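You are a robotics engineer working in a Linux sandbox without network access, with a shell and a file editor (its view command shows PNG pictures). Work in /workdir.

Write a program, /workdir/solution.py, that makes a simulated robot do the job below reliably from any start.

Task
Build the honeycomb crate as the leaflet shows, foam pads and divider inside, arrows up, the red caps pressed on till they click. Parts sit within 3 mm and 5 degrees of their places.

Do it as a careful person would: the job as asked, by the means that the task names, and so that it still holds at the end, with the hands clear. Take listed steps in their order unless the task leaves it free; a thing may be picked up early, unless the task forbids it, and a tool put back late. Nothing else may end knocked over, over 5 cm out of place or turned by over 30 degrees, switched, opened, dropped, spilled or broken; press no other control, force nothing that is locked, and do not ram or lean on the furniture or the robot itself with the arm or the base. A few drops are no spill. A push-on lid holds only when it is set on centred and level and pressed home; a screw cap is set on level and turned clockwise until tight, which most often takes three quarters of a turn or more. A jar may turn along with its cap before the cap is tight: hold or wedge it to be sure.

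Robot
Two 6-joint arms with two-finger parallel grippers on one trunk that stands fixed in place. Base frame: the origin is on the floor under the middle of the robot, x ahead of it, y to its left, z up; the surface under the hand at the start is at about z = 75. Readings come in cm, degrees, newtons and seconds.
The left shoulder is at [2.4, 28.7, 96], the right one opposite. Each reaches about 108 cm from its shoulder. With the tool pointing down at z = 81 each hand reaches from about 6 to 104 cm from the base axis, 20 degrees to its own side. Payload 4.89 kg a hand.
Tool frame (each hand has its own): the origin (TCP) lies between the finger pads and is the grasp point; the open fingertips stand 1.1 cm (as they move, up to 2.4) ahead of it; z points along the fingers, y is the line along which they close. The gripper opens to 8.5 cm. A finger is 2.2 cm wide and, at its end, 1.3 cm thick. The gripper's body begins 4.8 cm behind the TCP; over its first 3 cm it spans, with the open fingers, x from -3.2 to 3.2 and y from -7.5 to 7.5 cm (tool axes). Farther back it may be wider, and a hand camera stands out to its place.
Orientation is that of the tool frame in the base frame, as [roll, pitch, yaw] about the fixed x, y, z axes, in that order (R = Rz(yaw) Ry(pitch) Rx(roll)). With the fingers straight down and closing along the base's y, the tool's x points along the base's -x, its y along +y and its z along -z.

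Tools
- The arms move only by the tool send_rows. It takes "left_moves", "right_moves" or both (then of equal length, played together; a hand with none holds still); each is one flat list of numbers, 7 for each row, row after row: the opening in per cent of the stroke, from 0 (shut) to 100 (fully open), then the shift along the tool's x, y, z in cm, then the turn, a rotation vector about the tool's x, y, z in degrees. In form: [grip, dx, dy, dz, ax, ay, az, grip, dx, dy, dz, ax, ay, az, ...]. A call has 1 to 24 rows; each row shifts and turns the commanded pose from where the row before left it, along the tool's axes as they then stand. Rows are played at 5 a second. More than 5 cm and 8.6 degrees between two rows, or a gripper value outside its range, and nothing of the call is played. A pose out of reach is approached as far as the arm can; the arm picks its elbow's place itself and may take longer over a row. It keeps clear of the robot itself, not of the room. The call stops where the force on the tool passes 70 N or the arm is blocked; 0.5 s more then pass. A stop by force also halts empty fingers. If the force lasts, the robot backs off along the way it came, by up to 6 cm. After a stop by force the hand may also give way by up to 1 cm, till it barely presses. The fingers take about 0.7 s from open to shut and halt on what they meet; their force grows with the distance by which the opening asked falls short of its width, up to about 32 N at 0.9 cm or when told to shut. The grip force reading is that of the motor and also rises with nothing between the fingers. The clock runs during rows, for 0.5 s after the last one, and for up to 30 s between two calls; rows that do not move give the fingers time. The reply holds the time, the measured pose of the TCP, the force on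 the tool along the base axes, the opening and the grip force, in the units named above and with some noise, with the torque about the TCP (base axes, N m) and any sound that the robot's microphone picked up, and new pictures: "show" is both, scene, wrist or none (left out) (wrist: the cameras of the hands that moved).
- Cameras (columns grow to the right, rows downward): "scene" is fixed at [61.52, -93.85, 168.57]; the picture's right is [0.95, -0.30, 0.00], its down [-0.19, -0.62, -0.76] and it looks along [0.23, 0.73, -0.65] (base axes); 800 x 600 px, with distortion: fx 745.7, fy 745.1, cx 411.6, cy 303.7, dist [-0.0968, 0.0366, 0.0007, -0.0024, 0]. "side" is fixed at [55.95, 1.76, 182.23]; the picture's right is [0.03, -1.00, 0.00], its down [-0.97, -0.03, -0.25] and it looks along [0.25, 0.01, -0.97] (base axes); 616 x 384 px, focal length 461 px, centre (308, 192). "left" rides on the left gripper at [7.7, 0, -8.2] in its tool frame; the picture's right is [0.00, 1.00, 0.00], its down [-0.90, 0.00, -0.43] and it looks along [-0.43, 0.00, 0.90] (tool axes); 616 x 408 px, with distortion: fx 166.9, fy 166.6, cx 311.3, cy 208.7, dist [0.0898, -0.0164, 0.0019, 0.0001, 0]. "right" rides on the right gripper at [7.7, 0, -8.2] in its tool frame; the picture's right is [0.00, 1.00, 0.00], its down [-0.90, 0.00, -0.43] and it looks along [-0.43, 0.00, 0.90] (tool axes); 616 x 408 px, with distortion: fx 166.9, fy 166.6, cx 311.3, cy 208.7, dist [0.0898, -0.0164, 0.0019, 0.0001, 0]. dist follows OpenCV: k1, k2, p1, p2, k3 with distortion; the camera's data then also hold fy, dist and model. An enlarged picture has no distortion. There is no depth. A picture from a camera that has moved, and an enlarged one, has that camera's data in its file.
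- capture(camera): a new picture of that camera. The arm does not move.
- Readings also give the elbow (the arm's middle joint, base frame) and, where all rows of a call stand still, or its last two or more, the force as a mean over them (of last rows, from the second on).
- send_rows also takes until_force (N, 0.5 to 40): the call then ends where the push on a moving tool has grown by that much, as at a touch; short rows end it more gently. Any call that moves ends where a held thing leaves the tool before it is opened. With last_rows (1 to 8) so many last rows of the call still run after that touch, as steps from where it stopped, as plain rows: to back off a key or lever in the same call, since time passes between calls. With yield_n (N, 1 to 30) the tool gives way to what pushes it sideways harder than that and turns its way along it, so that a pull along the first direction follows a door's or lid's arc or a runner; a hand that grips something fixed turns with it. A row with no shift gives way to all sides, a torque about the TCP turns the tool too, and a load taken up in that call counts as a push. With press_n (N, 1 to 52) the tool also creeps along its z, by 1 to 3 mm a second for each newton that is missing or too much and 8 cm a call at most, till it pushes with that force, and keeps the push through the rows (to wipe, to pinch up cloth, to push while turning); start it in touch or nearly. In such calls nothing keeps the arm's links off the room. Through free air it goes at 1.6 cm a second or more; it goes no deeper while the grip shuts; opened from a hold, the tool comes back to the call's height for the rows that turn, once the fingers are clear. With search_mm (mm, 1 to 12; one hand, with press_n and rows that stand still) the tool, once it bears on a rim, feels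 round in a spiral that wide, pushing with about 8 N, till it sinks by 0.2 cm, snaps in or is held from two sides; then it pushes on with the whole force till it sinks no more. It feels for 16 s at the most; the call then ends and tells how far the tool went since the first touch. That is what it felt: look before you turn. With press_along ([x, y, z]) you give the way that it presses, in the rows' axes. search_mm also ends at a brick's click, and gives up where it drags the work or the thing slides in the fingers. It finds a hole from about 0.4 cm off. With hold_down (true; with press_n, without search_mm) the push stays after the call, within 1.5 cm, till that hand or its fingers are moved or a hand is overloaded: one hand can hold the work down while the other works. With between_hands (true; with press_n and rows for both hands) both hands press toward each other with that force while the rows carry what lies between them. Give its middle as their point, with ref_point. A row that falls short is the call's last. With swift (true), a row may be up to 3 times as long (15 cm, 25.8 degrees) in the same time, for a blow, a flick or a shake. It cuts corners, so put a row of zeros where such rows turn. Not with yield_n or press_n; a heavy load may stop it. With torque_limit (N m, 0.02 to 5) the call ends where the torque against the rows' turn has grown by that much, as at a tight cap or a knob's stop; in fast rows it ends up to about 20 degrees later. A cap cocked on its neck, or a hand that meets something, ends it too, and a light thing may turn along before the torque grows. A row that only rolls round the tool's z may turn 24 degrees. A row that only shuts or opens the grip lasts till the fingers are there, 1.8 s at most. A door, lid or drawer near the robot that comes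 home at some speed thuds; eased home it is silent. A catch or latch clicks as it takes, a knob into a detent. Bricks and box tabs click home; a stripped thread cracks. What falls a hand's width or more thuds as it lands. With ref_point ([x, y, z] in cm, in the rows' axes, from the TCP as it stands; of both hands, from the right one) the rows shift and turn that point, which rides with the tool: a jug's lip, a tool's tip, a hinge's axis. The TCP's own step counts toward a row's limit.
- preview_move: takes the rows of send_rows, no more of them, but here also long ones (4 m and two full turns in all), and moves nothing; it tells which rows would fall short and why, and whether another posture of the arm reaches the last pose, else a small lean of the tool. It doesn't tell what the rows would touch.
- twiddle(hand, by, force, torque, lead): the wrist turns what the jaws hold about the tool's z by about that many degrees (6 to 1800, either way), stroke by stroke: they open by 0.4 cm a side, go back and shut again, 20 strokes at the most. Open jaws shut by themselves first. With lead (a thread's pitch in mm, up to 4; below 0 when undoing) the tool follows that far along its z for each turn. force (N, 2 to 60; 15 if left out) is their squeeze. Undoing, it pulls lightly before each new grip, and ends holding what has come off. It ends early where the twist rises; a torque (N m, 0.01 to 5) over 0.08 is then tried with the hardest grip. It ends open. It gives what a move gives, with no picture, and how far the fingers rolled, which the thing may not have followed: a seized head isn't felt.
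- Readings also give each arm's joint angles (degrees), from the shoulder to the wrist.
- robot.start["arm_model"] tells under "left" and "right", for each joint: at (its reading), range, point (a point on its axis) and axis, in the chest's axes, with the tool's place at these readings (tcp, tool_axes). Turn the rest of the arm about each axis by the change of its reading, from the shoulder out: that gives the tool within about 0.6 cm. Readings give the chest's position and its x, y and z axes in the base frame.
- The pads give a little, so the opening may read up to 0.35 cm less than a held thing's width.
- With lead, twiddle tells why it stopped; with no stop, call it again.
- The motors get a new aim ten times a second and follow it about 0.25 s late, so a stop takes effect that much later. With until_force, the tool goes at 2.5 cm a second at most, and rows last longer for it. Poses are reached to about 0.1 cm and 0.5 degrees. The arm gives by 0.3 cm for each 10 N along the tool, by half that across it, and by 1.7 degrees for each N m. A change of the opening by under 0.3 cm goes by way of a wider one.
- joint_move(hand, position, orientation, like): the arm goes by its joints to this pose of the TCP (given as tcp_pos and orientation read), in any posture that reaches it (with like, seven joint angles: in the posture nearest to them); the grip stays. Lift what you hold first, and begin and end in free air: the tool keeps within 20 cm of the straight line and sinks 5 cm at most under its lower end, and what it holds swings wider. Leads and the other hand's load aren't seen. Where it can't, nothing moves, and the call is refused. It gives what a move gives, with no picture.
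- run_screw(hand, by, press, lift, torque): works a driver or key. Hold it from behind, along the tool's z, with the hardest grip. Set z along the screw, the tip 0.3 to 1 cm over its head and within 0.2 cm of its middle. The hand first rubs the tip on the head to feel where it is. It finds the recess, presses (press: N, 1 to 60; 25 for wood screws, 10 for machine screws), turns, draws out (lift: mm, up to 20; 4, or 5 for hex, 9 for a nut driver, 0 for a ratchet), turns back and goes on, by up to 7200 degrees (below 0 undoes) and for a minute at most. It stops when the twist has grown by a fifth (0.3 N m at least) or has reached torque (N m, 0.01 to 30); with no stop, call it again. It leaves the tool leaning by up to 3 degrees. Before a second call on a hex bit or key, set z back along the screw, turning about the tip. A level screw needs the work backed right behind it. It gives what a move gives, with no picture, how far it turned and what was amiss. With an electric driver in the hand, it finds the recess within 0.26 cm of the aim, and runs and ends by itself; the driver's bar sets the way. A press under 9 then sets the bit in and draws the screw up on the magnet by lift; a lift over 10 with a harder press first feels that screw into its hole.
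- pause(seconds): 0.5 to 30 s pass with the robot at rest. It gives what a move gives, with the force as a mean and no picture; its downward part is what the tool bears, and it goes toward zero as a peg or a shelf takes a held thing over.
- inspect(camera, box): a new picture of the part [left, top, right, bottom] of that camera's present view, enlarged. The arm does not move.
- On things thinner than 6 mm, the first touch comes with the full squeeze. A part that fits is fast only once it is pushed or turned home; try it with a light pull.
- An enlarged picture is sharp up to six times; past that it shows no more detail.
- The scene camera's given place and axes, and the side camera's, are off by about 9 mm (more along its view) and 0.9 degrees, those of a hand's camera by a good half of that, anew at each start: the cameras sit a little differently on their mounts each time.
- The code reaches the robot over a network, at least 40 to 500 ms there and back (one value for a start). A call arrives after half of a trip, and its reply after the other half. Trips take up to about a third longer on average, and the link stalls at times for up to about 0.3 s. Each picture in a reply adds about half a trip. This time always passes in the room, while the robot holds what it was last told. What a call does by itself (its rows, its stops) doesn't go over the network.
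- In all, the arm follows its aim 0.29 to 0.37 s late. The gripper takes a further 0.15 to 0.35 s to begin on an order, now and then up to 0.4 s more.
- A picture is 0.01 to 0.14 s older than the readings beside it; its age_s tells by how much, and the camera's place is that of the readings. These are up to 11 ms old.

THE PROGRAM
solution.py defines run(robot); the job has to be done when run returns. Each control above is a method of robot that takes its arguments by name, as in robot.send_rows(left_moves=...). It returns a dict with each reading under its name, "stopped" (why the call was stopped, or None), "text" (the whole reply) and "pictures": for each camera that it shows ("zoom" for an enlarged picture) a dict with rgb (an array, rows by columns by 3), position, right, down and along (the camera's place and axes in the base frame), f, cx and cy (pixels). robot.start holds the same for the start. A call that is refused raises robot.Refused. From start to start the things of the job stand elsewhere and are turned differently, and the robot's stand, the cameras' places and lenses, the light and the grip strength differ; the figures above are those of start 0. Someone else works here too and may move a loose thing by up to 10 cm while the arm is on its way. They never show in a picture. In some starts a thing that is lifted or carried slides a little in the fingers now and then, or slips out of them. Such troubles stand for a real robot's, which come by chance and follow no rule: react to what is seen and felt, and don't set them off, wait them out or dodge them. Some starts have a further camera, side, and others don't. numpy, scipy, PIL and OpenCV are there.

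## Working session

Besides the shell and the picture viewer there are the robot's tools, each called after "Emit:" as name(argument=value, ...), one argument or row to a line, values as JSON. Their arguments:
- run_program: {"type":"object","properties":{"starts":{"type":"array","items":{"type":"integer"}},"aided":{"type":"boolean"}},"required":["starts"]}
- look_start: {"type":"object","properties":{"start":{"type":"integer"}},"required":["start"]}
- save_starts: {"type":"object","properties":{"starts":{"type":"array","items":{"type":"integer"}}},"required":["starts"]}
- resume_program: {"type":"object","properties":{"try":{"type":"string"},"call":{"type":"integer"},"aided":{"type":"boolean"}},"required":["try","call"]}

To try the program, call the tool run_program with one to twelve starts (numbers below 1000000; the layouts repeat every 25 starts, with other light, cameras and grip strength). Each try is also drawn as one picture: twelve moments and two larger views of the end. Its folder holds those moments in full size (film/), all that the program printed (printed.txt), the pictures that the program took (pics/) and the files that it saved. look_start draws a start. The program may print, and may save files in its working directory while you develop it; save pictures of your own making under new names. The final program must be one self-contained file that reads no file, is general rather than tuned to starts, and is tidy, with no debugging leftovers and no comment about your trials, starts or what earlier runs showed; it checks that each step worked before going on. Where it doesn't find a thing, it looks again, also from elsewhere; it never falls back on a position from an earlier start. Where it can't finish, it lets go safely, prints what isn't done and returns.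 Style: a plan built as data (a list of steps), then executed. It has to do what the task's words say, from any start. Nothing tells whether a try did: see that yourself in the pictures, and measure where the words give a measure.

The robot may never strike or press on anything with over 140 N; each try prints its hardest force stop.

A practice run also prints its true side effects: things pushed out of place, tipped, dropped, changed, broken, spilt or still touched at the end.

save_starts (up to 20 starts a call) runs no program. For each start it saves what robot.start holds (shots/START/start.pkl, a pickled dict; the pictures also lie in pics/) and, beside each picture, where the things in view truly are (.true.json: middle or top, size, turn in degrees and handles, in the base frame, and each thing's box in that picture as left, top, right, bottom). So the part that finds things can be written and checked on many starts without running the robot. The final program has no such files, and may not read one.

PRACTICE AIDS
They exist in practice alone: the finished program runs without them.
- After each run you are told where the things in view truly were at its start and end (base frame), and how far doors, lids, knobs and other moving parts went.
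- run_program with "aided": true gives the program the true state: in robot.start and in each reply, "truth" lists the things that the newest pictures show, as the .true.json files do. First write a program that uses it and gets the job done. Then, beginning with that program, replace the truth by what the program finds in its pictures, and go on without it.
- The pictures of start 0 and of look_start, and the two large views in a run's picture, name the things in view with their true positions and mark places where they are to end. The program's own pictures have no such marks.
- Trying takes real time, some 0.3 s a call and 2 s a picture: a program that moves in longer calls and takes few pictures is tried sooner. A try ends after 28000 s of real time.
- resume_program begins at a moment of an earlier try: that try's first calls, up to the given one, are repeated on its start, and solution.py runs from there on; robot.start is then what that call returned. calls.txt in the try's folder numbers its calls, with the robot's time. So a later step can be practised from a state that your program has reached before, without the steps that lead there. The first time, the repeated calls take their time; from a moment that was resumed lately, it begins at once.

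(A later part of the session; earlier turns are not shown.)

```bash
cd /workdir && cat src/d_hands.py src/e_grips.py
```

```text
# ---------------------------------------------------------------- the hands

WIDE = 8.5                  # the gripper's full opening
NARROWEST = 22.0            # an enlarged picture takes in at least this much of the scene


@dataclass(eq=False)
class Thing:
    shape: Shape
    pose: np.ndarray        # where it is, or last rested
    home: np.ndarray        # where it was at the start
    state: str = 'loose'    # loose, held, lost or built
    dropped: np.ndarray = None      # where it slipped out of the fingers

    @property
    def boxes(self):
        return self.shape.solids.at(self.pose)

    @property
    def middle(self):
        return apply(self.pose, self.shape.middle)


@dataclass
class Load:
    """A thing in the fingers, and its pose in the tool's frame."""
    thing: Thing
    hold: np.ndarray
    width: float


class Link:
    """The line to the robot: keeps the last readings and what was heard."""

    def __init__(self, robot):
        self.robot, self.readings, self.clicks = robot, robot.start, 0

    def play(self, side, rows, **guards):
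        moves = {f'{side}_moves': [float(value) for row in rows for value in row]}
        self.readings = self.robot.send_rows(**moves, **guards)
        sounds = [line for line in self.readings['text'].splitlines() if line.startswith('heard')]
        self.clicks += any(word in line for line in sounds for word in ('snap', 'click'))
        return self.readings['stopped']


class Hand:
    """One arm: what it can reach, the room that it takes, and its moves."""

    def __init__(self, link, side):
        self.link, self.side, self.sign = link, side, 1 if side == 'left' else -1
        self.camera, self.lens, self.load = Camera(), link.readings['pictures'][side], None
        self.camera.adapt(self.lens['rgb'])
        self.aim, self.grip = self.pose, min(self.opening, WIDE)
        model = link.readings['arm_model'][side]
        points, axes = np.array(model['point']), unit(np.array(model['axis']))
        self.shoulder = points[0] + link.readings['chest position']
        self.upper_arm = np.linalg.norm(np.cross(points[3] - points[1], axes[1]))
        self.forearm = np.linalg.norm(np.cross(points[4] - points[3], axes[1]))
        self.offset = (points[5] - points[0]) @ axes[1]
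        self.wrist = abs((points[6] - points[5]) @ axes[5])
        self.length = abs((model['tcp'] - points[5]) @ axes[6])

    @property
    def pose(self):
        pose = shift(*self.link.readings[f'{self.side}_tcp_pos'])
        angles = self.link.readings[f'{self.side}_orientation']
        pose[:3, :3] = Rotation.from_euler('xyz', angles, degrees=True).as_matrix()
        return pose

    @property
    def opening(self):
        return self.link.readings[f'{self.side}_width']

    @property
    def force(self):
        return np.array(self.link.readings[f'{self.side}_ft_force'])

    def knuckles(self, poses):
        """The frames where the first two wrist axes cross: x along the second, y the first."""
        wrist = poses[:, :3, 3] - self.length * poses[:, :3, 2]
        x, y, _ = (wrist - self.shoulder).T
        bearing = np.arctan2(y, x) - np.arcsin(self.offset / np.maximum(np.hypot(x, y), 20))
        across = np.c_[-np.sin(bearing), np.cos(bearing), 0 * x]
        out = unit(np.cross(poses[:, :3, 2], across))
        frames = np.tile(np.eye(4), (len(poses), 1, 1))
        frames[:, :3] = np.stack([out, across, np.cross(out, across), wrist - self.wrist * out], 2)
        return frames

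    def rolls(self, poses):
        out = self.knuckles(poses)[:, :3, 0]
        return np.degrees(np.arctan2((poses[:, :3, 1] * out).sum(1),
                                     -(poses[:, :3, 0] * out).sum(1)))

    def slack(self, poses):
        """How much reach is left at each pose; negative where the arm cannot take it."""
        knuckles = self.knuckles(poses)
        span = np.linalg.norm(np.cross(knuckles[:, :3, 3] - self.shoulder, knuckles[:, :3, 1]),
                              axis=1)
        sideways = np.abs((poses[:, :3, 2] * knuckles[:, :3, 1]).sum(1))
        allowed = (np.abs(self.rolls(poses)) < 166) & (sideways < 0.87) & (span > 25)
        return np.where(allowed, self.upper_arm + self.forearm - 0.5 - span, -9.0)

    def body(self, poses, opening):
        """The boxes of the gripper, the wrist and the forearm at each pose."""
        knuckles = self.knuckles(poses)
        across = knuckles[:, :3, 1]
        joint = knuckles[:, :3, 3] - self.offset * across
        span = np.linalg.norm(joint - self.shoulder, axis=1, keepdims=True)
        back = (self.shoulder - joint) / span
        cosine = ((span ** 2 + self.forearm ** 2 - self.upper_arm ** 2)
                  / (2 * span * self.forearm)).clip(-1, 1)
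        to_elbow = cosine * back + np.sqrt(1 - cosine ** 2) * np.cross(across, back)
        forearms = knuckles.copy()
        forearms[:, :3] = np.stack([to_elbow, across, np.cross(to_elbow, across), joint], 2)
        housings = Boxes.spanning((-6, 10, -4, 4, -4, 4), (-4, 4, 0, 19 * self.sign, -4, 4))
        return Boxes.join([gripper_boxes(opening).at(poses), housings.at(knuckles),
                           Boxes.spanning((0, self.forearm + 5, -5, 5, -5, 5)).at(forearms)])

    def boxes_at(self, pose, opening):
        body = self.body(pose[None], opening)
        return Boxes(body.frames[0], body.half)

    @property
    def boxes(self):
        return self.boxes_at(self.pose, self.opening)

    def play(self, rows, **guards):
        """Plays the rows; tells whether they were cut short. Notices a load that is lost."""
        stopped = None
        for first in range(0, len(rows), 24):
            stopped = self.link.play(self.side, rows[first:first + 24], **guards)
            if stopped:
                self.aim = self.pose
                break
        if self.load and (self.opening < self.load.width - 0.7 or 'left the' in (stopped or '')):
            thing = self.load.thing
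            thing.state, thing.dropped, self.load = 'lost', self.pose @ self.load.hold, None
            raise Trouble(f'the {thing.shape.name} slipped out of the fingers')
        return bool(stopped)

    def move(self, *waypoints, step=3.0, **guards):
        """Goes straight from waypoint to waypoint; tells whether the move was cut short."""
        self.aim[:3, 3] = self.pose[:3, 3]
        grip, rows = min(100, 100 * self.grip / WIDE), []
        for waypoint in waypoints:
            rows += [[grip, 0, 0, 0, 0, 0, 0]] if rows else []
            for pose in between(self.aim, waypoint, step, 7.0):
                change, self.aim = inv(self.aim) @ pose, pose
                rows.append([grip, *change[:3, 3], *rotation_vector(change)])
        return self.play(rows, **guards)

    def feel(self, *waypoints, force=6):
        """A slow move that ends at a touch; tells whether it did."""
        return self.move(*waypoints, step=0.5, until_force=force)

    def settle(self, goal, point=(0, 0, 0)):
        """Creeps on till the given point of the tool is where the goal puts it."""
        for _ in range(5):
            error = apply(goal, point) - apply(self.pose, point)
            if (np.abs(error) < (0.07, 0.07, 0.12)).all():
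                break
            nudged = goal.copy()
            nudged[:3, 3] = self.pose[:3, 3] + error
            if self.feel(nudged):
                break

    def set_grip(self, opening):
        self.grip = opening
        self.play([[min(100, 100 * opening / WIDE), 0, 0, 0, 0, 0, 0]])

    def picture(self, points, body):
        """An enlarged view of the points, or of all that the camera sees if there are none."""
        size = np.array(self.lens['rgb'].shape[1::-1])
        low, high = np.zeros(2), size
        local = apply(inv(self.pose @ CAMERA @ twist(self.camera.error)), points)
        local = local[local[:, 2] > 1]
        if len(local):
            slopes = (local[:, :2] / local[:, 2:]).clip(-2, 2)
            squared = (slopes ** 2).sum(1, keepdims=True).clip(max=4)
            k1, k2 = self.lens['dist'][:2]
            pixels = slopes * (1 + k1 * squared + k2 * squared ** 2) * self.lens['f']
            pixels += self.lens['cx'], self.lens['cy']
            least = np.minimum(size / size[0] * NARROWEST * self.lens['f'] / local[:, 2].mean(), size)
            span = (np.ptp(pixels, axis=0) + 12).clip(least, size)
            low = ((pixels.min(0) + pixels.max(0) - span) / 2).clip(0, size - span)
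            high = low + span
        reply = self.link.robot.inspect(camera=self.side, box=[int(v) for v in (*low, *high)])
        return View(reply['pictures']['zoom'], self.camera, self.pose, body)


# ---------------------------------------------------------------- ways to hold and to set the parts

@dataclass
class Handling:
    """How a kind of part is held and set in its place."""
    width: float            # between the fingers
    opening: float          # of the fingers around it
    release: float          # of the fingers as they let go
    entry: float            # height over its place at which it meets its guides
    drop: float             # height over its place at which it is let go
    tools: np.ndarray       # the tool's poses in the part's frame
    costs: np.ndarray       # how poor each of them is


def handling(shape, width, opening, entry, sites, sides=(0, 180), tilts=range(-20, 61, 5),
             release=None, drop=0.0):
    """Each site is a frame to close on, how far the fingertips pass it, and a cost."""
    tools, costs = [], []
    for (site, depth, cost), side in itertools.product(sites, sides):
        fan = twist([[0, 0, 0, 0, 180 - tilt, 0] for tilt in tilts])
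        tools.append(site @ turn(z=side) @ fan @ shift(z=depth - fingertip(width)))
        costs.append(np.full(len(fan), cost))
    tools, costs = np.concatenate(tools), np.concatenate(costs)
    fits = gripper_boxes(opening).at(tools).gaps(shape.solids) > 0.1
    return Handling(width, opening, release or opening, entry, drop, tools[fits], costs[fits])


def board_handling(shape, entry):
    sites = [(shift(x, 0, shape.size[2] - depth), 0, 0.15 * abs(x) + 0.8 * (2.8 - depth))
             for x in (0, 1.2, -1.2, 2.4, -2.4, 3.6, -3.6, 5, -5)
             for depth in (2.8, 2.4, 2.0, 1.6, 1.2)]
    return handling(shape, 1.0, 2.0, entry, sites)


HANDLING = {
    PAD: handling(PAD, 4.8, 6.6, RAIL_HEIGHT, [
        (shift(x, 0, z) @ turn(x=roll), 0, 0.1 * abs(x) + 0.05 * abs(roll) + z)
        for x in (0, 2.5, -2.5) for z in (1.0, 1.2, 1.4) for roll in (0, 6, -6, 12, -12)],
        tilts=range(-10, 31, 5), release=5.5, drop=0.65),
    POST: handling(POST, 3.1, 4.8, PEG_HEIGHT, [
        (turn(z=side) @ shift(0, across, z), 1.8, 0.15 * (8.2 - z))
        for side, across in ((0, 0.55), (-90, 0.55)) for z in (8.2, 7.0, 5.5)],
        tilts=range(-120, 121, 5)),
    DIVIDER: board_handling(DIVIDER, RAIL_HEIGHT),
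    LONG_WALL: board_handling(LONG_WALL, WALL_HEIGHT),
    SHORT_WALL: board_handling(SHORT_WALL, WALL_HEIGHT),
    LID: handling(LID, 4.0, 6.2, PIN_TOP - WALL_HEIGHT, [
        (shift(x, 0, z), 0, 0.25 * abs(x) + 0.5 * z)
        for x in (0, 2, -2, 4, -4) for z in (2.1, 2.6)]),
    CAP: handling(CAP, 2.8, 4.6, PIN_TOP - WALL_HEIGHT - LID_THICKNESS, [
        (shift(z=1.0), depth, 2 * (0.7 - depth)) for depth in (0.7, 0.55, 0.4, 0.25, 0.1, -0.05)],
        sides=range(0, 360, 15), tilts=[*range(-10, 51, 5), -135, -90, -45, 90, 135]),
}


@dataclass
class Grasp:
    hand: Hand
    thing: Thing
    tool: np.ndarray        # in the thing's frame
    goal: np.ndarray        # where the thing is to go
    cost: float


def way_up(tools):
    """The most upward direction in which fingers slide off what lies between them."""
    closing = tools[..., :3, 1]
    return unit(UP - closing * closing[..., 2:])


def raised(tools, heights):
    tools = tools.copy()
    tools[..., :3, 3] += way_up(tools) * np.asarray(heights)[..., None]
    return tools


def hovering(tools, shape, poses):
    """The tool poses raised till the fingertips are clear above the part."""
    top = (poses[..., 2:3, :3] @ shape.vertices.T).max((-1, -2)) + poses[..., 2, 3]
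    tips = tools[..., 2, 3] + 2.4 * tools[..., 2, 2] - 1.1 * np.abs(tools[..., 2, 0])
    return raised(tools, top + 2.0 - tips)


def viewpoint(point, azimuth, tilt, distance, above=18):
    """The tool pose whose camera has the point that many degrees above its axis."""
    tool = leaning(azimuth, tilt)
    return shift(*(point - apply(tool @ CAMERA @ turn(x=above), (0, 0, distance)))) @ tool
```

```bash
cd /workdir && cat src/f_cell.py src/g_choice.py
```

```text
# ---------------------------------------------------------------- the work cell: ways and looks

BENCH_GUESS = 75.0
TALLEST = 14.0              # no part on the bench stands higher
ROOM_ON_THE_LEFT = 53.0     # from the base to the room's wall
ROOM_BEHIND = 28.0          # from the base to where the leaflets may stand
APPROACH = 2.5              # a part pauses this far above its guides, to be looked at


def resting(shape, centre, extent, floor, step):
    """Poses of a shape that stands on the floor, on a grid around the centre."""
    xs, ys = (np.arange(-half, half + step, step) for half in extent)
    count = 1 if shape is CAP else round(6.3 * shape.radius / shape.turns / step / 1.3)
    count = 12 if shape is POST else count
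    yaws = np.arange(count) * 360 / shape.turns / count
    x, y, yaw = (grid.ravel() for grid in np.meshgrid(xs + centre[0], ys + centre[1], yaws))
    return twist(np.c_[x, y, 0 * x + floor, 0 * x, 0 * x, yaw]).astype(np.float32)


def around(point, radius, height=0.0):
    """Points that outline a round region, for the framing of a picture."""
    return np.array(barrel((radius, -height / 2), (radius, height / 2), sides=8)) + point


class Cell:
    """What is known of the bench, and how the hands get about over it and look at it."""

    def __init__(self, robot):
        self.link = Link(robot)
        self.hands = [Hand(self.link, side) for side in ('left', 'right')]
        self.base, self.things, self.fixtures = None, [], []
        self.bench = BENCH_GUESS

    def other(self, hand):
        return self.hands[hand is self.hands[0]]

    def nearer_hand(self, point):
        return min(self.hands, key=lambda hand: np.linalg.norm(hand.shoulder - point))

    def solids(self, *without):
        things = [thing for thing in [self.base, *self.things] if thing and thing not in without]
        return self.fixtures + [thing.boxes for thing in things
                                if thing.state in ('loose', 'built')]

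    def room(self, blind=False):
        """The bench and the wall; blind raises the bench over any part that may be anywhere."""
        spans = [(30, 200, -150, 150, 0, self.bench + blind * TALLEST)]
        if self.base:
            spans += [(-50, 200, self.base.pose[1, 3] + ROOM_ON_THE_LEFT, 150, 0, 200)]
        return Boxes.spanning(*spans)

    @property
    def leaflets(self):
        foot = shift(self.base.pose[0, 3] + ROOM_BEHIND, self.base.pose[1, 3], self.bench)
        return Boxes.spanning((0, 30, -90, 28, 0, 40)).at(foot @ turn(y=20))

    def obstacles(self, hand, blind=False):
        return Boxes.join([self.room(blind), self.other(hand).boxes, *self.solids()])

    def clearance(self, hand, poses, obstacles, openings, load=None):
        gaps = np.min([hand.body(poses, opening).gaps(obstacles) for opening in openings], axis=0)
        if load:
            gaps = np.minimum(gaps, load.thing.shape.solids.at(poses @ load.hold).gaps(obstacles))
        return np.where(hand.slack(poses) > -0.4, gaps, -99.0)

    def route(self, hand, goal, opening, blind):
        """Waypoints that lead up, over and down to the goal, in reach and well clear of all."""
        obstacles = self.obstacles(hand, blind)
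        openings = [hand.opening] if hand.load else {round(hand.opening, 1), opening}

        def gaps(poses):
            return self.clearance(hand, poses, obstacles, openings, hand.load)

        def column(pose):
            """Poses above one, drawn back where reach runs out, to which the way is straight."""
            poses = twist(np.outer(np.arange(0, 30, 1.5), (0, 0, 1, 0, 0, 0))) @ pose
            lack = (0.8 - hand.slack(poses)).clip(0, 8)
            back = unit((hand.shoulder - pose[:3, 3]) * (1, 1, 0))
            poses[:, :3, 3] += np.outer(1.2 * (lack - lack[0]).clip(0), back)
            room = gaps(poses)
            tight = min(0.2, room[0] - 0.05)
            passable = np.cumprod(room >= tight).astype(bool)
            for index in np.nonzero(passable & (lack > 0))[0]:
                passable[index] = least_gap([pose, poses[index]]) >= tight
            return poses[passable], room[passable]

        def least_gap(waypoints):
            legs = [between(a, b, 1.5, 4.0) for a, b in zip(waypoints, waypoints[1:])]
            poses = np.concatenate([waypoints[:1], *legs])
            return gaps(poses).min() if hand.slack(poses).min() > -0.4 else -99.0

        def detour(a, b):
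            middle = (a[:3, 3] + b[:3, 3]) / 2 + RANDOM.uniform((-22, -12, -3), (3, 12, 14))
            azimuth = heading(middle - hand.shoulder) + RANDOM.uniform(-60, 60)
            return [a, shift(*middle) @ leaning(azimuth, RANDOM.uniform(0, 35)), b]

        rise, fall = column(hand.pose), column(goal)
        for margin in (2.0, 1.2, 0.6):
            starts, ends = (poses[room >= margin] for poses, room in (rise, fall))
            pairs = sorted(([a, b] for a in starts for b in ends),
                           key=lambda pair: pair[0][2, 3] + pair[1][2, 3]
                           + np.linalg.norm(pair[0][:3, 3] - pair[1][:3, 3]))
            detours = [detour(*pairs[i]) for i in RANDOM.integers(len(pairs) or 1, size=80)
                       if pairs]
            for waypoints in pairs + detours:
                if least_gap(waypoints) >= margin:
                    return waypoints + [goal]
        raise Trouble('there is no free way for the hand')

    def travel(self, hand, goal, opening=WIDE, blind=False):
        if max(difference(hand.pose, goal)) < 0.7 and (hand.load or hand.grip == opening):
            return
        waypoints = self.route(hand, goal, opening, blind)
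        if not hand.load:
            hand.grip = opening
        if hand.move(*waypoints):
            raise Trouble(f'the {hand.side} hand was stopped on its way')

    def park(self, hand, blind=False):
        self.travel(hand, shift(52, 32 * hand.sign, self.bench + 33) @ leaning(0, 0), blind=blind)

    def lookout(self, hand):
        """A pose well back on the hand's own side, with its camera on the crate."""
        crate = apply(self.base.pose, (0, 0, WALL_HEIGHT))
        return viewpoint(crate, -45 * hand.sign, 35, 46, above=3)

    def watch(self, hand, blind=False):
        self.travel(hand, self.lookout(hand), blind=blind)

    def picture(self, hand, points):
        return hand.picture(points, Boxes.join([arm.boxes for arm in self.hands]))

    def look(self, point, radius, count, blind=False, without=()):
        """Views of a region from sides that differ as much as reach and the way of sight allow."""
        hand = self.nearer_hand(point)
        self.watch(self.other(hand), blind)
        near = max(19.0, 1.6 * radius)
        poses = np.array([viewpoint(point, azimuth, tilt, distance)
                          for azimuth in range(-120, 121, 20) for tilt in (0, 12, 24, 36, 46)
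                          for distance in (near, near + 6, near + 13)])
        obstacles = Boxes.join([self.obstacles(hand, blind), self.leaflets])
        poses = poses[np.minimum(self.clearance(hand, poses, obstacles, [WIDE]),
                                 hand.slack(poses)) > 2.5]
        eyes = (poses @ CAMERA)[:, :3, 3]
        rays = unit(eyes - point)
        spots = around(point + UP, radius / 2)[::2]
        solids = Boxes.join(self.solids(*without))
        merit = np.array([(solids.first_hits(eye, spots - eye) > 1).mean() for eye in eyes])
        merit += rays[:, 2] - 0.012 * np.linalg.norm(eyes - point, axis=1)
        merit += RANDOM.uniform(0, 0.05, len(eyes))
        novelty, views = np.full(len(eyes), 0.55), []
        for _ in range(min(count + 3, len(poses))):
            best = np.argmax(merit + novelty)
            novelty = np.minimum(novelty, np.linalg.norm(rays - rays[best], axis=1))
            merit[best] = -9
            try:
                self.travel(hand, poses[best], blind=blind)
            except Trouble:
                continue
            views.append(self.picture(hand, around(point, radius, min(radius, 12))))
            if len(views) == count:
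                return views
        raise Trouble('there is no place to look from')

    def find_base(self):
        """Finds the base, and calibrates both cameras on it."""
        for hand in self.hands:
            self.park(hand, blind=True)
        for ahead, aside, hand in itertools.product((72, 55), (8, 30), self.hands):
            spot = np.array([ahead, aside * hand.sign, self.bench])
            self.travel(hand, viewpoint(spot, 0, 12, 40), blind=True)
            view = self.picture(hand, np.zeros((0, 3)))
            seeds = resting(BASE, spot, (25, 40), self.bench + DECK_HEIGHT, 1.5)
            matcher = Matcher(BASE, [view])
            fits = matcher.discover(matcher.shortlist(seeds, 0.7, 500), (2, 2, 2, 0, 0, 8), 4)
            if fits and fits[0].sure:
                break
            self.park(hand, blind=True)
        else:
            raise Trouble('the base is not to be seen')
        pose = fits[0].pose @ turn(z=180 * (fits[0].pose[1, 0] < 0))
        found = []
        for hand in (hand, self.other(hand)):
            found.append(self.calibrate_on(hand, pose))
            pose = found[-1]
            self.park(hand, blind=True)
        if difference(*found)[0] > 0.3:
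            raise Trouble('the two cameras do not agree on where the base is')
        pose = between(*found, np.inf, difference(*found)[1] / 1.5 + 1e-9)[0]
        self.base, self.bench = Thing(BASE, pose, pose, 'built'), pose[2, 3] - DECK_HEIGHT

    def calibrate_on(self, hand, base):
        stations = [(0, 25, 24), (-75, 28, 24), (-95, 0, 24), (-30, -12, 27), (0, 3, 27),
                    (75, 0, 24), (60, 18, 25)]
        deck = apply(base, block(-14, 14, -10.7, 10.7, -1, 1))
        views = []
        for azimuth, tilt, distance in stations:
            pose = viewpoint(base[:3, 3], azimuth * hand.sign, tilt, distance, above=20)
            try:
                self.travel(hand, pose, blind=True)
            except Trouble:
                continue
            views.append(self.picture(hand, deck))
        fit = calibrate(hand.camera, views, base) if len(views) > 3 else None
        if not fit or fit.edges < 0.7:
            raise Trouble(f'the {hand.side} camera cannot be calibrated on the base')
        return fit.pose

    def vacant(self, shape, poses):
        """At which of the poses the shape would not take the room of a known part."""
        known = [thing.boxes for thing in [self.base, *self.things]
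                 if thing.state in ('loose', 'built')]
        return shape.solids.at(poses).gaps(Boxes.join(known), far=0.0) > -0.4

    def spot(self, shape, views, centre, extent):
        """Yields fits of parts of a shape, not yet known, that stand around the centre."""
        held_up = shape is POST or shape in BOARDS
        step = {LID: 1.5, PAD: 1.2, POST: 0.9}.get(shape, 0.7)
        spread = (step * 1.3, step * 1.3, 0, 0, 0, {CAP: 0, POST: 25}.get(shape, 8))
        seeds = resting(shape, centre, extent, self.bench + held_up * HOLDER_HEIGHT, step)
        seeds = Matcher(shape, views, self.solids()).shortlist(seeds, step / 2, 4000)
        while len(seeds):
            matcher = Matcher(shape, views, self.solids())
            seeds = matcher.shortlist(seeds[self.vacant(shape, seeds)], step / 2, 4000)
            fits = [fit for fit in matcher.discover(seeds, spread, 4)
                    if fit.good and self.vacant(shape, fit.pose)[0]]
            if not fits:
                return
            yield fits[0]

    def find_parts(self, needed):
        """Looks over the bench on both sides of the base till all the needed parts are found."""
        def missing(shape):
            return needed.count(shape) - sum(thing.shape is shape for thing in self.things)

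        centre = np.r_[self.base.pose[:2, 3], self.bench + 2]
        stations = [(10, 30), (17, 3), (-2, -28), (13, -27), (22, 30), (0, 22), (6, -20), (5, -38)]
        for ahead, aside in stations * 2:
            if not any(map(missing, needed)):
                break
            point = centre + (ahead, aside, 0)
            views = self.look(point, 18, 4, blind=True)
            for shape in (LID, PAD, CAP, POST, LONG_WALL, DIVIDER, SHORT_WALL):
                if shape is SHORT_WALL and missing(LONG_WALL) + missing(DIVIDER):
                    continue
                for fit in itertools.islice(self.spot(shape, views, point, (17, 15)),
                                            missing(shape)):
                    if fit.edges < (0.86 if shape in BOARDS else 0.78):
                        break
                    self.things.append(Thing(shape, fit.pose, fit.pose))
        lacking = sorted({shape.name for shape in needed if missing(shape)})
        if lacking:
            raise Trouble(f'not found on the bench: {", ".join(lacking)}')
        self.add_fixtures()

    def add_fixtures(self):
        """Notes the holder and the rack, which lie under the posts and the boards."""
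        for thing in self.things:
            if thing.shape is POST:
                spans = (-3, 3, -3, 3, -HOLDER_HEIGHT, 0), (-0.5, 0.5, -0.5, 0.5, 0, PEG_HEIGHT)
            elif thing.shape in BOARDS:
                spans = ((-11, 11, -2, 2, -HOLDER_HEIGHT, 0), (-9, 9, 0.6, 1.1, 0, 1.5),
                         (-9, 9, -0.6, -1.1, 0, 1.5))
            else:
                continue
            self.fixtures.append(Boxes.spanning(*spans).at(thing.pose))


# ---------------------------------------------------------------- choosing a grasp

class Stops:
    """Tool poses at one end of a carry. Their room is checked only as they come into question."""

    def __init__(self, cell, hand, tools, openings, solids):
        self.cell, self.hand, self.tools, self.openings = cell, hand, tools, openings
        watcher = cell.other(hand)
        self.obstacles = Boxes.join([cell.room(), watcher.boxes_at(cell.lookout(watcher), WIDE),
                                     *solids])
        slack = hand.slack(raised(tools, 4.0))
        tilt = np.degrees(np.arccos(-tools[:, 2, 2].clip(-1, 1)))
        winding = np.abs(hand.rolls(tools))
        self.costs = (0.02 * tilt + 0.15 * (5 - slack).clip(0) + 0.01 * (winding - 110).clip(0)
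                      + 1.5 * (-tools[:, 2, 0]).clip(0))
        self.checked = slack < 0.3
        self.costs[self.checked] = np.inf

    def check(self, indices):
        indices = np.unique(indices[~self.checked[indices]])
        if len(indices):
            tools = self.tools[indices]
            gaps = np.array([self.cell.clearance(self.hand, raised(tools, height), self.obstacles,
                                                 self.openings) for height in (0, 0.7, 2.2, 4.5)])
            behind = self.hand.body(tools, max(self.openings)).gaps(self.cell.leaflets)
            self.costs[indices] += (1.5 * (0.9 - gaps[1:].min(0)).clip(0)
                                    + 0.3 * (1 - behind).clip(0)
                                    + np.where(gaps.min(0) < 0.2, np.inf, 0))
            self.checked[indices] = True

    def best(self, extra=0.0):
        """The index of the cheapest pose, and its cost."""
        while True:
            order = np.argsort(self.costs + extra)[:60]
            if self.checked[order[0]]:
                return order[0], (self.costs + extra)[order[0]]
            self.check(order)


def best_grasp(cell, things, goals, drop, chance=0.0):
    """The easiest way for either hand to bring one of the things to one of the goals, or None.

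    Chance blurs the costs, so that a way that has failed need not be chosen again.
    """
    way, best = HANDLING[things[0].shape], None
    count = len(way.tools)
    for thing, hand in itertools.product(things, cell.hands):
        solids = cell.solids(thing)
        picks = Stops(cell, hand, thing.pose @ way.tools, (way.opening, way.width), solids)
        places = Stops(cell, hand, (shift(z=drop) @ goals[:, None] @ way.tools).reshape(-1, 4, 4),
                       (way.release, way.width), solids)
        swing = np.array([difference(thing.pose, goal)[1] for goal in goals])
        fixed = way.costs + RANDOM.uniform(0, chance, count) + 0.004 * swing[:, None]
        fixed += 0.01 * abs(thing.middle[1] - hand.shoulder[1])
        while True:
            costs = fixed + picks.costs + places.costs.reshape(-1, count)
            tools = np.argsort(costs.min(0))[:40]
            ends = costs.argmin(0)[tools]
            if costs[ends[0], tools[0]] >= (best.cost if best else np.inf):
                break
            if picks.checked[tools[0]] and places.checked[ends[0] * count + tools[0]]:
                best = Grasp(hand, thing, way.tools[tools[0]], goals[ends[0]], costs.min())
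                break
            picks.check(tools)
            places.check((ends * count + tools)[np.isfinite(picks.costs[tools])])
    return best
```

```bash
cd /workdir && cat src/h_builder.py src/i_plan.py
```

```text
# ---------------------------------------------------------------- building

ATTEMPTS = 8
CAUGHT = 0.5                # so deep in its guides, a part can no longer fall
SEATED = 0.2                # a part counts as in its place within this distance
ASIDE = [(0, 0), (0, 0), (0.2, 0), (-0.2, 0), (0, 0.2), (0, -0.2)]


class Builder(Cell):
    """Brings the parts to their places, and looks at the outcome of every move."""

    def views_of(self, hand, shape, *poses):
        """The part as the working hand sees it, and with the crate as the other hand does."""
        points = np.concatenate([apply(pose, shape.vertices) for pose in poses])
        points = np.r_[points + 1.5, points - 1.5]
        crate = apply(self.base.pose, BASE.vertices)
        return [self.picture(hand, points), self.picture(self.other(hand), np.r_[points, crate])]

    def confirm(self, hand, thing):
        """Looks once more at a part from just above it, in case it has been moved."""
        view = self.picture(hand, around(thing.middle, thing.shape.radius + 2))
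        matcher = Matcher(thing.shape, [view], self.solids(thing))
        spin = np.array([0, 0, 0, 0, 0, thing.shape is not CAP])
        near = matcher.fit(thing.pose, (0.4, 0.4, 0, 0, 0, 0) + 2 * spin, tries=500)
        rivals = [matcher.fit(thing.pose, (3, 3, 0, 0, 0, 0) + 12 * spin),
                  *matcher.look_alikes(near.pose)]
        if not near.good or max(map(Fit.merit, rivals)) > near.merit() + 0.08:
            thing.state = 'lost'
            raise Trouble(f'the {thing.shape.name} is no longer where it was')
        thing.pose = near.pose

    def pick(self, grasp):
        hand, thing, shape = grasp.hand, grasp.thing, grasp.thing.shape
        way = HANDLING[shape]
        self.watch(self.other(hand))
        self.travel(hand, hovering(thing.pose @ grasp.tool, shape, thing.pose), way.opening)
        self.confirm(hand, thing)
        tool = thing.pose @ grasp.tool
        above = hovering(tool, shape, thing.pose)
        hand.settle(above)
        if not hand.feel(raised(tool, 0.3)):
            hand.settle(tool)
        arrived = hand.pose
        if difference(arrived, tool)[0] < 0.35:
            hand.set_grip(0)
        if abs(hand.opening - way.width) > 0.45:
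            hand.set_grip(way.opening)
            hand.feel(above)
            thing.state = 'lost'
            raise Trouble(f'the fingers did not get hold of the {shape.name}')
        slip = (inv(arrived) @ tool)[:3, 3] * (1, 0, 1)
        hand.load, thing.state = Load(thing, shift(*slip) @ inv(grasp.tool), hand.opening), 'held'
        if hand.feel(raised(hand.pose, 3.2), force=20):
            raise Trouble(f'the {shape.name} is caught')

    def measure_hold(self, hand, views):
        """Finds how the load sits in the fingers, where it may have slid."""
        load, tool = hand.load, hand.pose
        shape = load.thing.shape
        matcher = Matcher(shape, views, self.solids())
        roll = 12 if shape is PAD else 2
        fits = [matcher.fit(tool @ load.hold, spread, tool, tries) for spread, tries in (
            ((0.6, 0.2, 0.6, roll, 4, 1.5), 1500), ((2.5, 0.3, 2.5, roll, 25, 2), 5000))]
        fit = max(fits, key=Fit.merit)
        if fit.good:
            load.hold = inv(tool) @ fit.pose
        return fit.good

    def follow_base(self, views):
        """The base has some play in its jig."""
        fit = Matcher(BASE, views, self.solids(self.base)).fit(
            self.base.pose, (0.2, 0.2, 0, 0, 0, 0.6), tries=300)
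        if fit.good:
            self.base.pose = fit.pose

    def carry(self, hand, pose):
        self.travel(hand, pose @ inv(hand.load.hold))

    def lowest(self, hand, goal):
        """How near to its place the hand has room to bring the load, and to let go of it."""
        way = HANDLING[hand.load.thing.shape]
        heights = np.arange(0, way.entry + 0.5, 0.05)
        tools = twist(np.outer(heights, (0, 0, 1, 0, 0, 0))) @ goal @ inv(hand.load.hold)
        room = self.clearance(hand, tools, self.obstacles(hand), (way.width, way.release))
        return heights[room < 0.15].max(initial=-0.05) + 0.05

    def lower(self, hand, goal, floor, aside):
        """Guides the load down into its place; tells whether its guides have taken it."""
        shape, hold = hand.load.thing.shape, hand.load.hold
        entry = HANDLING[shape].entry

        def tool(along, across, height, lean=0.0):
            return goal @ shift(along, across, height) @ turn(y=lean) @ inv(hold)

        def taken():
            return (hand.pose @ hold)[2, 3] - goal[2, 3] < entry - CAUGHT

        along, across = aside
        if entry == WALL_HEIGHT:
            lean = math.degrees(0.72 / shape.size[0])
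            steps = [tool(-0.35, across, entry + 0.75, lean), tool(-0.35, across, entry, lean),
                     tool(0.12 + along, across, entry, lean),
                     tool(0.12 + along, across, entry - 0.9, lean)]
        else:
            steps = [tool(along, across, entry + 0.4), tool(along, across, max(entry - 0.9, floor))]
        hand.feel(steps[0])
        hand.settle(steps[0], hold[:3, 3])
        for step in steps[1:]:
            hand.feel(step)
        if not taken():
            return False
        if floor > 0.3:
            hand.settle(tool(0, 0, floor), hold[:3, 3])
            return True
        for level in [*np.arange(entry - 1.6, 0.6, -3), -0.4]:
            if hand.feel(tool(0, 0, level), force=18 if shape is CAP else 12):
                break
        return True

    def let_go(self, hand):
        thing, way = hand.load.thing, HANDLING[hand.load.thing.shape]
        thing.pose, thing.state, hand.load = hand.pose @ hand.load.hold, 'loose', None
        hand.set_grip(way.release)
        hand.feel(hovering(hand.pose, thing.shape, thing.pose), force=10)

    def insert(self, hand, place, symmetry):
        thing = hand.load.thing
        shape, entry = thing.shape, HANDLING[thing.shape].entry
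        for aside in ASIDE:
            goal = self.base.pose @ place @ symmetry
            self.carry(hand, shift(z=entry + APPROACH) @ goal)
            views = self.views_of(hand, shape, hand.pose @ hand.load.hold)
            self.follow_base(views)
            if not self.measure_hold(hand, views) and aside is ASIDE[0]:
                continue
            goal = self.base.pose @ place @ symmetry
            floor = self.lowest(hand, goal)
            if floor > entry - CAUGHT - 0.1:
                break
            if self.lower(hand, goal, floor, aside):
                return self.let_go(hand)
            hand.feel(shift(z=APPROACH) @ hand.pose, force=20)
        raise Trouble(f'the {shape.name} does not go into its place')

    def examine(self, hand, thing, goal):
        """Looks where a part has come to rest; returns how far its middle is off."""
        shape = thing.shape
        views = self.views_of(hand, shape, thing.pose, goal)
        matcher = Matcher(shape, views, self.solids(thing))
        spin = 4 * (shape is not CAP)
        seated = matcher.fit(goal, (0.6, 0.6, 0, 0, 0, spin), tries=500)
        fit = max((matcher.fit(pose, (0.6, 0.6, 0.8, 4, 4, spin)) for pose in (goal, thing.pose)),
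                  key=Fit.merit)
        fit = seated if seated.merit() > fit.merit() - 0.06 else fit
        if not fit.good:
            thing.state = 'lost'
            raise Trouble(f'the {shape.name} is not to be seen in its place')
        thing.pose = fit.pose
        return thing.middle - apply(goal, shape.middle)

    def press(self, hand, thing, goal):
        """Pushes a part home with the shut fingers."""
        top = apply(thing.pose, (0, 0, thing.shape.size[2]))
        tools = np.array([shift(*top) @ leaning(azimuth, 0) @ shift(z=-fingertip(0))
                          for azimuth in range(0, 360, 15)])
        depth = top[2] - goal[2, 3] - thing.shape.size[2]
        index, cost = Stops(self, hand, shift(z=-depth) @ tools, [0], self.solids(thing)).best()
        if cost == np.inf:
            raise Trouble(f'there is no room to press on the {thing.shape.name}')
        above = shift(z=2) @ tools[index]
        self.travel(hand, above, 0)
        hand.settle(shift(z=0.8) @ tools[index])
        hand.feel(shift(z=-depth - 1) @ tools[index], force=25)
        hand.feel(shift(z=1) @ above)

    def fit_part(self, shape, place):
        """Takes a loose part of the shape and sets it in its place on the base."""
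        for attempt in range(ATTEMPTS):
            try:
                self.recover()
                goal = self.base.pose @ place
                loose = [thing for thing in self.things
                         if thing.shape is shape and thing.state == 'loose']
                thing = min(loose, key=lambda thing: np.linalg.norm(thing.pose[:3, 3] - goal[:3, 3]))
                clicks = self.link.clicks
                grasp = best_grasp(self, loose, shape.alike(goal), HANDLING[shape].drop,
                                   0.3 * attempt)
                if not grasp:
                    raise Trouble(f'no hand can get at the {shape.name}')
                hand, thing = grasp.hand, grasp.thing
                self.pick(grasp)
                symmetry = inv(goal) @ grasp.goal
                self.insert(hand, place, symmetry)
                goal = self.base.pose @ place @ symmetry
                off = self.examine(hand, thing, goal)
                if off[2] > 0.15 or (shape is CAP and self.link.clicks == clicks):
                    self.press(hand, thing, goal)
                    off = self.examine(hand, thing, goal)
                if np.linalg.norm(off) < SEATED + 0.05:
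                    thing.state = 'built'
                    return
                raise Trouble(f'the {shape.name} is {np.linalg.norm(off):.1f} cm off its place')
            except Trouble as trouble:
                print(f'{trouble}; trying again')
        raise Trouble(f'the {shape.name} could not be fitted')

    def free_spot(self, thing):
        """The nearest spot for a cap on the part of the bench that the pads have left free."""
        homes = [pad.home for pad in self.things if pad.shape is PAD]
        spots = np.concatenate([resting(CAP, home[:3, 3], (7, 11), self.bench, 1.0)
                                for home in homes]).astype(float)
        caps = CAP.solids.at(spots)
        free = caps.gaps(Boxes.join(self.solids(thing))) > 2.8
        free &= caps.gaps(self.base.boxes, far=9.0) > 6
        if not free.any():
            raise Trouble('there is no free spot on the bench')
        hand = self.nearer_hand(homes[0][:3, 3])
        return min(spots[free], key=lambda spot: np.linalg.norm(spot[:3, 3] - hand.shoulder))

    def set_down(self, hand, pose, entry=0.0):
        self.carry(hand, shift(z=entry + APPROACH) @ pose)
        tool = pose @ inv(hand.load.hold)
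        hand.settle(shift(z=entry + 1.0) @ tool)
        hand.feel(shift(z=-1.0) @ tool, force=4)
        self.let_go(hand)

    def bring_near(self, shape):
        """Moves the caps out from behind the base, where the walls would shut the hand out."""
        for thing in sorted((thing for thing in self.things if thing.shape is shape),
                            key=lambda thing: -thing.middle[1]):
            for attempt in range(ATTEMPTS):
                try:
                    self.recover()
                    spot = self.free_spot(thing)
                    grasp = best_grasp(self, [thing], shape.alike(spot), 0, 0.3 * attempt)
                    if not grasp:
                        raise Trouble(f'no hand can get at the {shape.name}')
                    self.pick(grasp)
                    self.set_down(grasp.hand, grasp.goal)
                    thing.pose = spot
                    self.confirm(grasp.hand, thing)
                    break
                except Trouble as trouble:
                    print(f'{trouble}; trying again')

    def relocate(self, thing):
        """Looks for a part that has been moved or dropped."""
        shape = thing.shape
        if thing.dropped is not None and difference(thing.dropped, thing.pose)[0] > 6:
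            thing.pose = thing.dropped
            thing.pose[2, 3] = self.bench
        thing.dropped = None
        views = self.look(thing.middle, 12 + shape.radius / 2, 3, blind=True)
        matcher = Matcher(shape, views, self.solids())
        fits = [*itertools.islice(self.spot(shape, views, thing.middle, (13, 13)), 1)]
        tipped = matcher.fit(thing.pose, (2.5, 2.5, 1.5, 25, 25, 25), tries=6000)
        if tipped.good and self.vacant(shape, tipped.pose)[0]:
            if not fits or tipped.merit() > fits[0].merit() + 0.08:
                fits = [tipped]
        if not fits:
            raise Trouble(f'the {shape.name} is not to be found')
        thing.pose, thing.state = fits[0].pose, 'loose'

    def recover(self):
        """Empties the hands and finds what has gone astray."""
        for hand in self.hands:
            if hand.load:
                self.set_down(hand, hand.load.thing.pose, 2.4)
        for thing in self.things:
            if thing.state == 'lost':
                self.relocate(thing)


# ---------------------------------------------------------------- the plan

CORNERS = [(-1, -1), (1, -1), (1, 1), (-1, 1)]

ASSEMBLY = [
    *[('lay a foam pad', PAD, shift(0, side * PAD_OFFSET)) for side in (-1, 1)],
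    *[('set a corner post', POST, shift(x * PEG_X, y * PEG_Y) @ turn(z=90 * quarter))
      for quarter, (x, y) in enumerate(CORNERS)],
    ('stand the divider', DIVIDER, shift()),
    *[('slide in a long wall', LONG_WALL, shift(0, side * PEG_Y)) for side in (-1, 1)],
    *[('slide in a short wall', SHORT_WALL, shift(side * PEG_X) @ turn(z=90)) for side in (1, -1)],
    ('put on the lid', LID, shift(z=WALL_HEIGHT)),
    *[('press on a cap', CAP, shift(x * PEG_X, y * PEG_Y, WALL_HEIGHT + LID_THICKNESS))
      for x, y in CORNERS],
]
FITTING = [(title, Builder.fit_part, shape, place) for title, shape, place in ASSEMBLY]

PLAN = [
    ('find the base', Builder.find_base),
    ('find the parts', Builder.find_parts, [shape for _, shape, _ in ASSEMBLY]),
    *FITTING[:2],
    ('bring the caps within reach', Builder.bring_near, CAP),
    *FITTING[2:],
]


def run(robot):
    builder = Builder(robot)
    for number, (title, action, *arguments) in enumerate(PLAN):
        try:
            action(builder, *arguments)
        except (Trouble, robot.Refused) as trouble:
            print(f'Stopped: {trouble}. Not done:', '; '.join(step[0] for step in PLAN[number:]))
            break
    else:
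        print('The crate is built.')
    for hand in builder.hands:
        builder.park(hand)
```

```bash
cd /workdir && cat dev/build.sh dev/wrap.py dev/lg.sh dev/rec.py dev/fake.py dev/ed.py && ls runs/015_start0 && ls shots | head -50
```

```text
#!/bin/bash
cd /workdir
if [ "$1" = final ]; then cat src/[a-z]_*.py > solution.py; else cat src/[a-z]_*.py dev/wrap.py > solution.py; fi
python3 -c "import ast;ast.parse(open('solution.py').read())" && wc -l solution.py

# ======================= development wrapper (not part of the final program)
import pickle as _pk, time as _tm, traceback as _tb
np.set_printoptions(precision=2,suppress=True,linewidth=170)
class _D: views=[]; fits=[]; moves=[]; n=0; truth=None; t0=_tm.process_time(); cell=None
def _show(T): return np.r_[T[:3,3],Rotation.from_matrix(T[:3,:3]).as_euler('xyz',degrees=True)]
class _Robot:
    def __init__(s,r): s.r=r; s.start=r.start; s.Refused=r.Refused
    def __getattr__(s,name):
        def call(**kw):
            out=getattr(s.r,name)(**kw); _D.n+=1
            if name=='send_rows': _D.moves.append((kw,{k:out[k] for k in out if k.endswith(('tcp_pos','orientation','ft_force','width','stopped'))}))
            if name=='inspect': _D.truth=out.get('truth')
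            if name=='send_rows':
                h='left' if 'left_moves' in kw else 'right'
                heard=[l for l in out['text'].split('\n') if l.startswith('heard')]
                F=np.array(out[h+'_ft_force'])
                _D.log.write(f"{_D.n} t={out['clock']} {h} rows={len(kw[h+'_moves'])//7} {kw.get('until_force','')} p={out[h+'_tcp_pos']} o={out[h+'_orientation']} w={out[h+'_width']} F={F} {out['stopped'] or ''} {heard or ''}\n"); _D.log.flush()
                if (heard and 'snap' not in str(heard)) or (out['stopped'] and 'until_force' not in kw) or np.linalg.norm(F)>20: print(f'  #{_D.n}',h,out[h+'_tcp_pos'],F,(out['stopped'] or '')[:70],heard)
            return out
        return call
_vi=View.__init__
def _view_init(self,picture,camera,tool,body):
    _vi(self,picture,camera,tool,body); self.id=len(_D.views); self.truth=_D.truth
    _D.views.append(dict(pic={k:v for k,v in picture.items() if k!='rgb'},tool=tool,body=(body.frames,body.half),balance=camera.balance,error=camera.error.copy(),truth=_D.truth,call=_D.n,side=[h.side for h in _D.cell.hands if h.camera is camera][0]))
    cv2.imwrite(f'v{self.id}.png',picture['rgb'][:,:,::-1])
View.__init__=_view_init
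_ci=Cell.__init__
def _cell_init(self,robot): _D.cell=self; _ci(self,robot)
Cell.__init__=_cell_init
_NAMES={'post':'corner post','cap':'corner cap','pad':'foam pad','lid':'crate lid','divider':'white divider'}
def _err(shape,pose,views):
    c=apply(pose,shape.middle); ts=[]
    for v in views:
        t=v.truth or []; t=t['things'] if isinstance(t,dict) else t
        ts+=[x for x in t if x['name']==_NAMES.get(shape.name,shape.name)]
    if not ts: return ''
    t=min(ts,key=lambda t:np.linalg.norm(c-t['centre'])); return f"err {c-t['centre']} tilt {tilt_of(pose):.1f}/{t['tilt']}"
_mi=Matcher.__init__
def _m_init(self,shape,views,others=()): _mi(self,shape,views,others); self.others=others
Matcher.__init__=_m_init
_mf=Matcher.fit; _md=Matcher.discover
def _rec(self,kind,f,**kw):
    _D.fits.append(dict(kind=kind,shape=self.shape.name,views=[v.id for v in self.views],errors=[v.camera.error.copy() for v in self.views],others=[(b.frames,b.half) for b in self.others],result=f.pose,edges=f.edges,colour=f.colour,call=_D.n,**kw))
    _D.log.write(f'   fit{len(_D.fits)-1} {kind} {self.shape.name} v{[v.id for v in self.views]} {_show(f.pose)} e={f.edges:.2f} c={f.colour:.2f} {_err(self.shape,f.pose,self.views)}\n')
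def _m_fit(self,pose,spread,pivot=None,tries=1500):
    f=_mf(self,pose,spread,pivot,tries)
    if not getattr(self,'quiet',0): _rec(self,'fit',f,pose=pose,spread=spread,pivot=pivot,tries=tries)
    return f
def _m_disc(self,seeds,spread,count):
    self.quiet=1; fs=_md(self,seeds,spread,count); self.quiet=0
    for f in fs[:2]:
        if f is fs[0] or f.good: _rec(self,'discover',f,spread=spread)
    return fs
Matcher.fit=_m_fit; Matcher.discover=_m_disc
_print=print
def print(*a):
    _D.log.write('## '+' '.join(map(str,a))+'\n'); _D.log.flush(); _D.np=getattr(_D,'np',0)+1
    if _D.np<16 or 'calls' in a or 'Stopped' in str(a[0]) or 'Traceback' in str(a[0]): _print(*a)
_run=run
def run(robot):
    _D.log=open('log.txt','w')
    try: _run(_Robot(robot))
    except Exception: print(_tb.format_exc()[-1500:])
    finally:
        c=_D.cell
        _pk.dump(dict(moves=_D.moves,views=_D.views,fits=_D.fits,cams={h.side:(h.camera.error,h.camera.balance) for h in c.hands},base=c.base.pose if c.base else None,things=[(t.shape.name,t.pose,t.home,t.state) for t in c.things]),open('rec.pkl','wb'))
        print('calls',_D.n,'pictures',len(_D.views),'cpu',round(_tm.process_time()-_D.t0),'clock',c.link.readings['clock'])
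#!/bin/bash
# lg.sh run from to : condensed log between call numbers
awk -v a=$2 -v b=$3 '/^[0-9]+ t=/{n=$1} n>=a && n<=b' /workdir/runs/$1/log.txt | sed -E 's/ t=[0-9.]+//; s/rows=/r/; s/ F=/ /; s/ +/ /g; s/, /,/g; s/stopped in row ([0-9]+) \([a-z]+ hand\): /STOP\1 /; s/ fit / /; s/ v\[[0-9,]*\]//; s/left/L/; s/right/R/; s/ [po]=/ /g' | cut -c1-${4:-135}
exec(open('/workdir/dev/t.py').read()); exec(open('/workdir/dev/fake.py').read())
SN={s.name:s for s in (BASE,POST,LID,PAD,CAP,*BOARDS)}
class Rec:
    def __init__(s,d):
        s.d='/workdir/runs/'+d; s.r=pickle.load(open(s.d+'/rec.pkl','rb')); s.c={}
        s.cams={h:Camera(e,b) for h,(e,b) in s.r['cams'].items()}
        s.base=s.r['base']
    def v(s,i):
        if i not in s.c:
            d=s.r['views'][i]; pic=dict(d['pic'],rgb=cv2.imread(f'{s.d}/v{i}.png')[:,:,::-1])
            s.c[i]=View(pic,s.cams[d['side']],d['tool'],Boxes(*d['body'])); t=d['truth'] or []
            s.c[i].truth=t['things'] if isinstance(t,dict) else t
        return s.c[i]
    def m(s,k):
        f=s.r['fits'][k]; return Matcher(SN[f['shape']],[s.v(i) for i in f['views']],[Boxes(*b) for b in f['others']]),f
    def showfit(s,ks,sc=1,nc=2):
        ims=[];names=[]
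        for k in ks:
            m,f=s.m(k)
            for i in range(len(m.views)): ims.append(overlay(m,f['result'],i,sc)); names.append(f"fit{k} v{f['views'][i]}")
        sheet(ims,nc,names=names)
    def showviews(s,ids,nc=3,sc=1):
        sheet([cv2.resize(cv2.imread(f'{s.d}/v{i}.png'),None,fx=sc,fy=sc) for i in ids],nc,names=[f'v{i}' for i in ids])
# kinematic stand-in for planning tests
class Fake:
    def __init__(s,n=0):
        s.start=pickle.load(open(f'/workdir/shots/{n}/start.pkl','rb')); s.st=dict(s.start); s.st['text']=''; s.st['stopped']=None; s.n=0
    def put(s,h,p,o,w=8.5):
        s.st[h+'_tcp_pos']=list(p); s.st[h+'_orientation']=list(o); s.st[h+'_width']=w
    def send_rows(s,**kw):
        s.n+=1
        for h in ('left','right'):
            if h+'_moves' in kw:
                T=tool_of(s.st,h)
                for r in np.reshape(kw[h+'_moves'],(-1,7)): T=T@twist(r[1:])
                w=r[0]*8.5/100
                s.put(h,T[:3,3],Rotation.from_matrix(T[:3,:3]).as_euler('xyz',degrees=True),max(w,getattr(s,'width',{}).get(h,0)))
        return dict(s.st)
import json
SH={'corner post':POST,'corner cap':CAP,'foam pad':PAD,'crate lid':LID,'white divider':DIVIDER,'long wall':LONG_WALL,'short wall':SHORT_WALL}
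def truthlist(n):
    out=[]
    for f in glob.glob(f'/workdir/shots/{n}/pics/*.true.json'):
        d=json.load(open(f)); d=d['things'] if isinstance(d,dict) else d
        for t in d:
            if not any(t['name']==u['name'] and np.linalg.norm(np.subtract(t['centre'],u['centre']))<.5 for u in out): out.append(t)
    return out
def truecell(n,cls=None):
    r=Fake(n); c=(cls or Cell)(r); b=shift(75.2,4,80.3)@turn(z=90); c.base=Thing(BASE,b,b,'built'); c.fake=r
    for t in truthlist(n):
        sh=SH[t['name']]
        if sh in (POST,*BOARDS): continue
        p=shift(*t['centre'][:2],75)@turn(z=t['yaw']); c.things.append(Thing(sh,p,p))
    for y,a in ((-30.5,180),(-25.5,90),(-20.5,0),(-15.5,-90)):
        p=shift(90,y,75.8)@turn(z=a); c.things.append(Thing(POST,p,p))
    for x,sh in ((66.4,SHORT_WALL),(69.7,SHORT_WALL),(73,DIVIDER),(76.3,LONG_WALL),(79.6,LONG_WALL)):
        p=shift(x,-24.5,75.8)@turn(z=90); c.things.append(Thing(sh,p,p))
    c.add_fixtures()
    return c
CORN=[((-1,-1),0),((1,-1),90),((1,1),180),((-1,1),270)]
PLACES=[(PAD,shift(0,-3.7)),(PAD,shift(0,3.7))]+[(POST,shift(x*10.5,y*7.2)@turn(z=a)) for (x,y),a in CORN]+[(DIVIDER,shift())]+[(LONG_WALL,shift(0,y)) for y in (-7.2,7.2)]+[(SHORT_WALL,shift(x)@turn(z=90)) for x in (10.5,-10.5)]+[(LID,shift(z=9.95))]+[(CAP,shift(x*10.5,y*7.2,11.45)) for (x,y),a in CORN]
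def sub(f,a,b):
    f='/workdir/'+f; s=open(f).read(); assert s.count(a)==1,(f,a,s.count(a)); open(f,'w').write(s.replace(a,b))
def cut(f,a,b,new):
    f='/workdir/'+f; s=open(f).read(); assert s.count(a)==1,(f,a,s.count(a)); i=s.index(a); j=s.index(b,i+1) if b else len(s); open(f,'w').write(s[:i]+new+s[j:])
calls.txt
film
film.png
log.txt
pics
printed.txt
rec.pkl
solution.py
v0.png
v1.png
v10.png
v100.png
v101.png
v102.png
v103.png
v104.png
v105.png
v106.png
v107.png
v108.png
v109.png
v11.png
v110.png
v12.png
v13.png
v14.png
v15.png
v16.png
v17.png
v18.png
v19.png
v2.png
v20.png
v21.png
v22.png
v23.png
v24.png
v25.png
v26.png
v27.png
v28.png
v29.png
v3.png
v30.png
v31.png
v32.png
v33.png
v34.png
v35.png
v36.png
v37.png
v38.png
v39.png
v4.png
v40.png
v41.png
v42.png
v43.png
v44.png
v45.png
v46.png
v47.png
v48.png
v49.png
v5.png
v50.png
v51.png
v52.png
v53.png
v54.png
v55.png
v56.png
v57.png
v58.png
v59.png
v6.png
v60.png
v61.png
v62.png
v63.png
v64.png
v65.png
v66.png
v67.png
v68.png
v69.png
v7.png
v70.png
v71.png
v72.png
v73.png
v74.png
v75.png
v76.png
v77.png
v78.png
v79.png
v8.png
v80.png
v81.png
v82.png
v83.png
v84.png
v85.png
v86.png
v87.png
v88.png
v89.png
v9.png
v90.png
v91.png
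v92.png
v93.png
v94.png
v95.png
v96.png
v97.png
v98.png
v99.png
0
1
10
11
12
13
14
15
16
17
18
19
2
20
21
22
23
24
3
4
5
6
7
8
9
```

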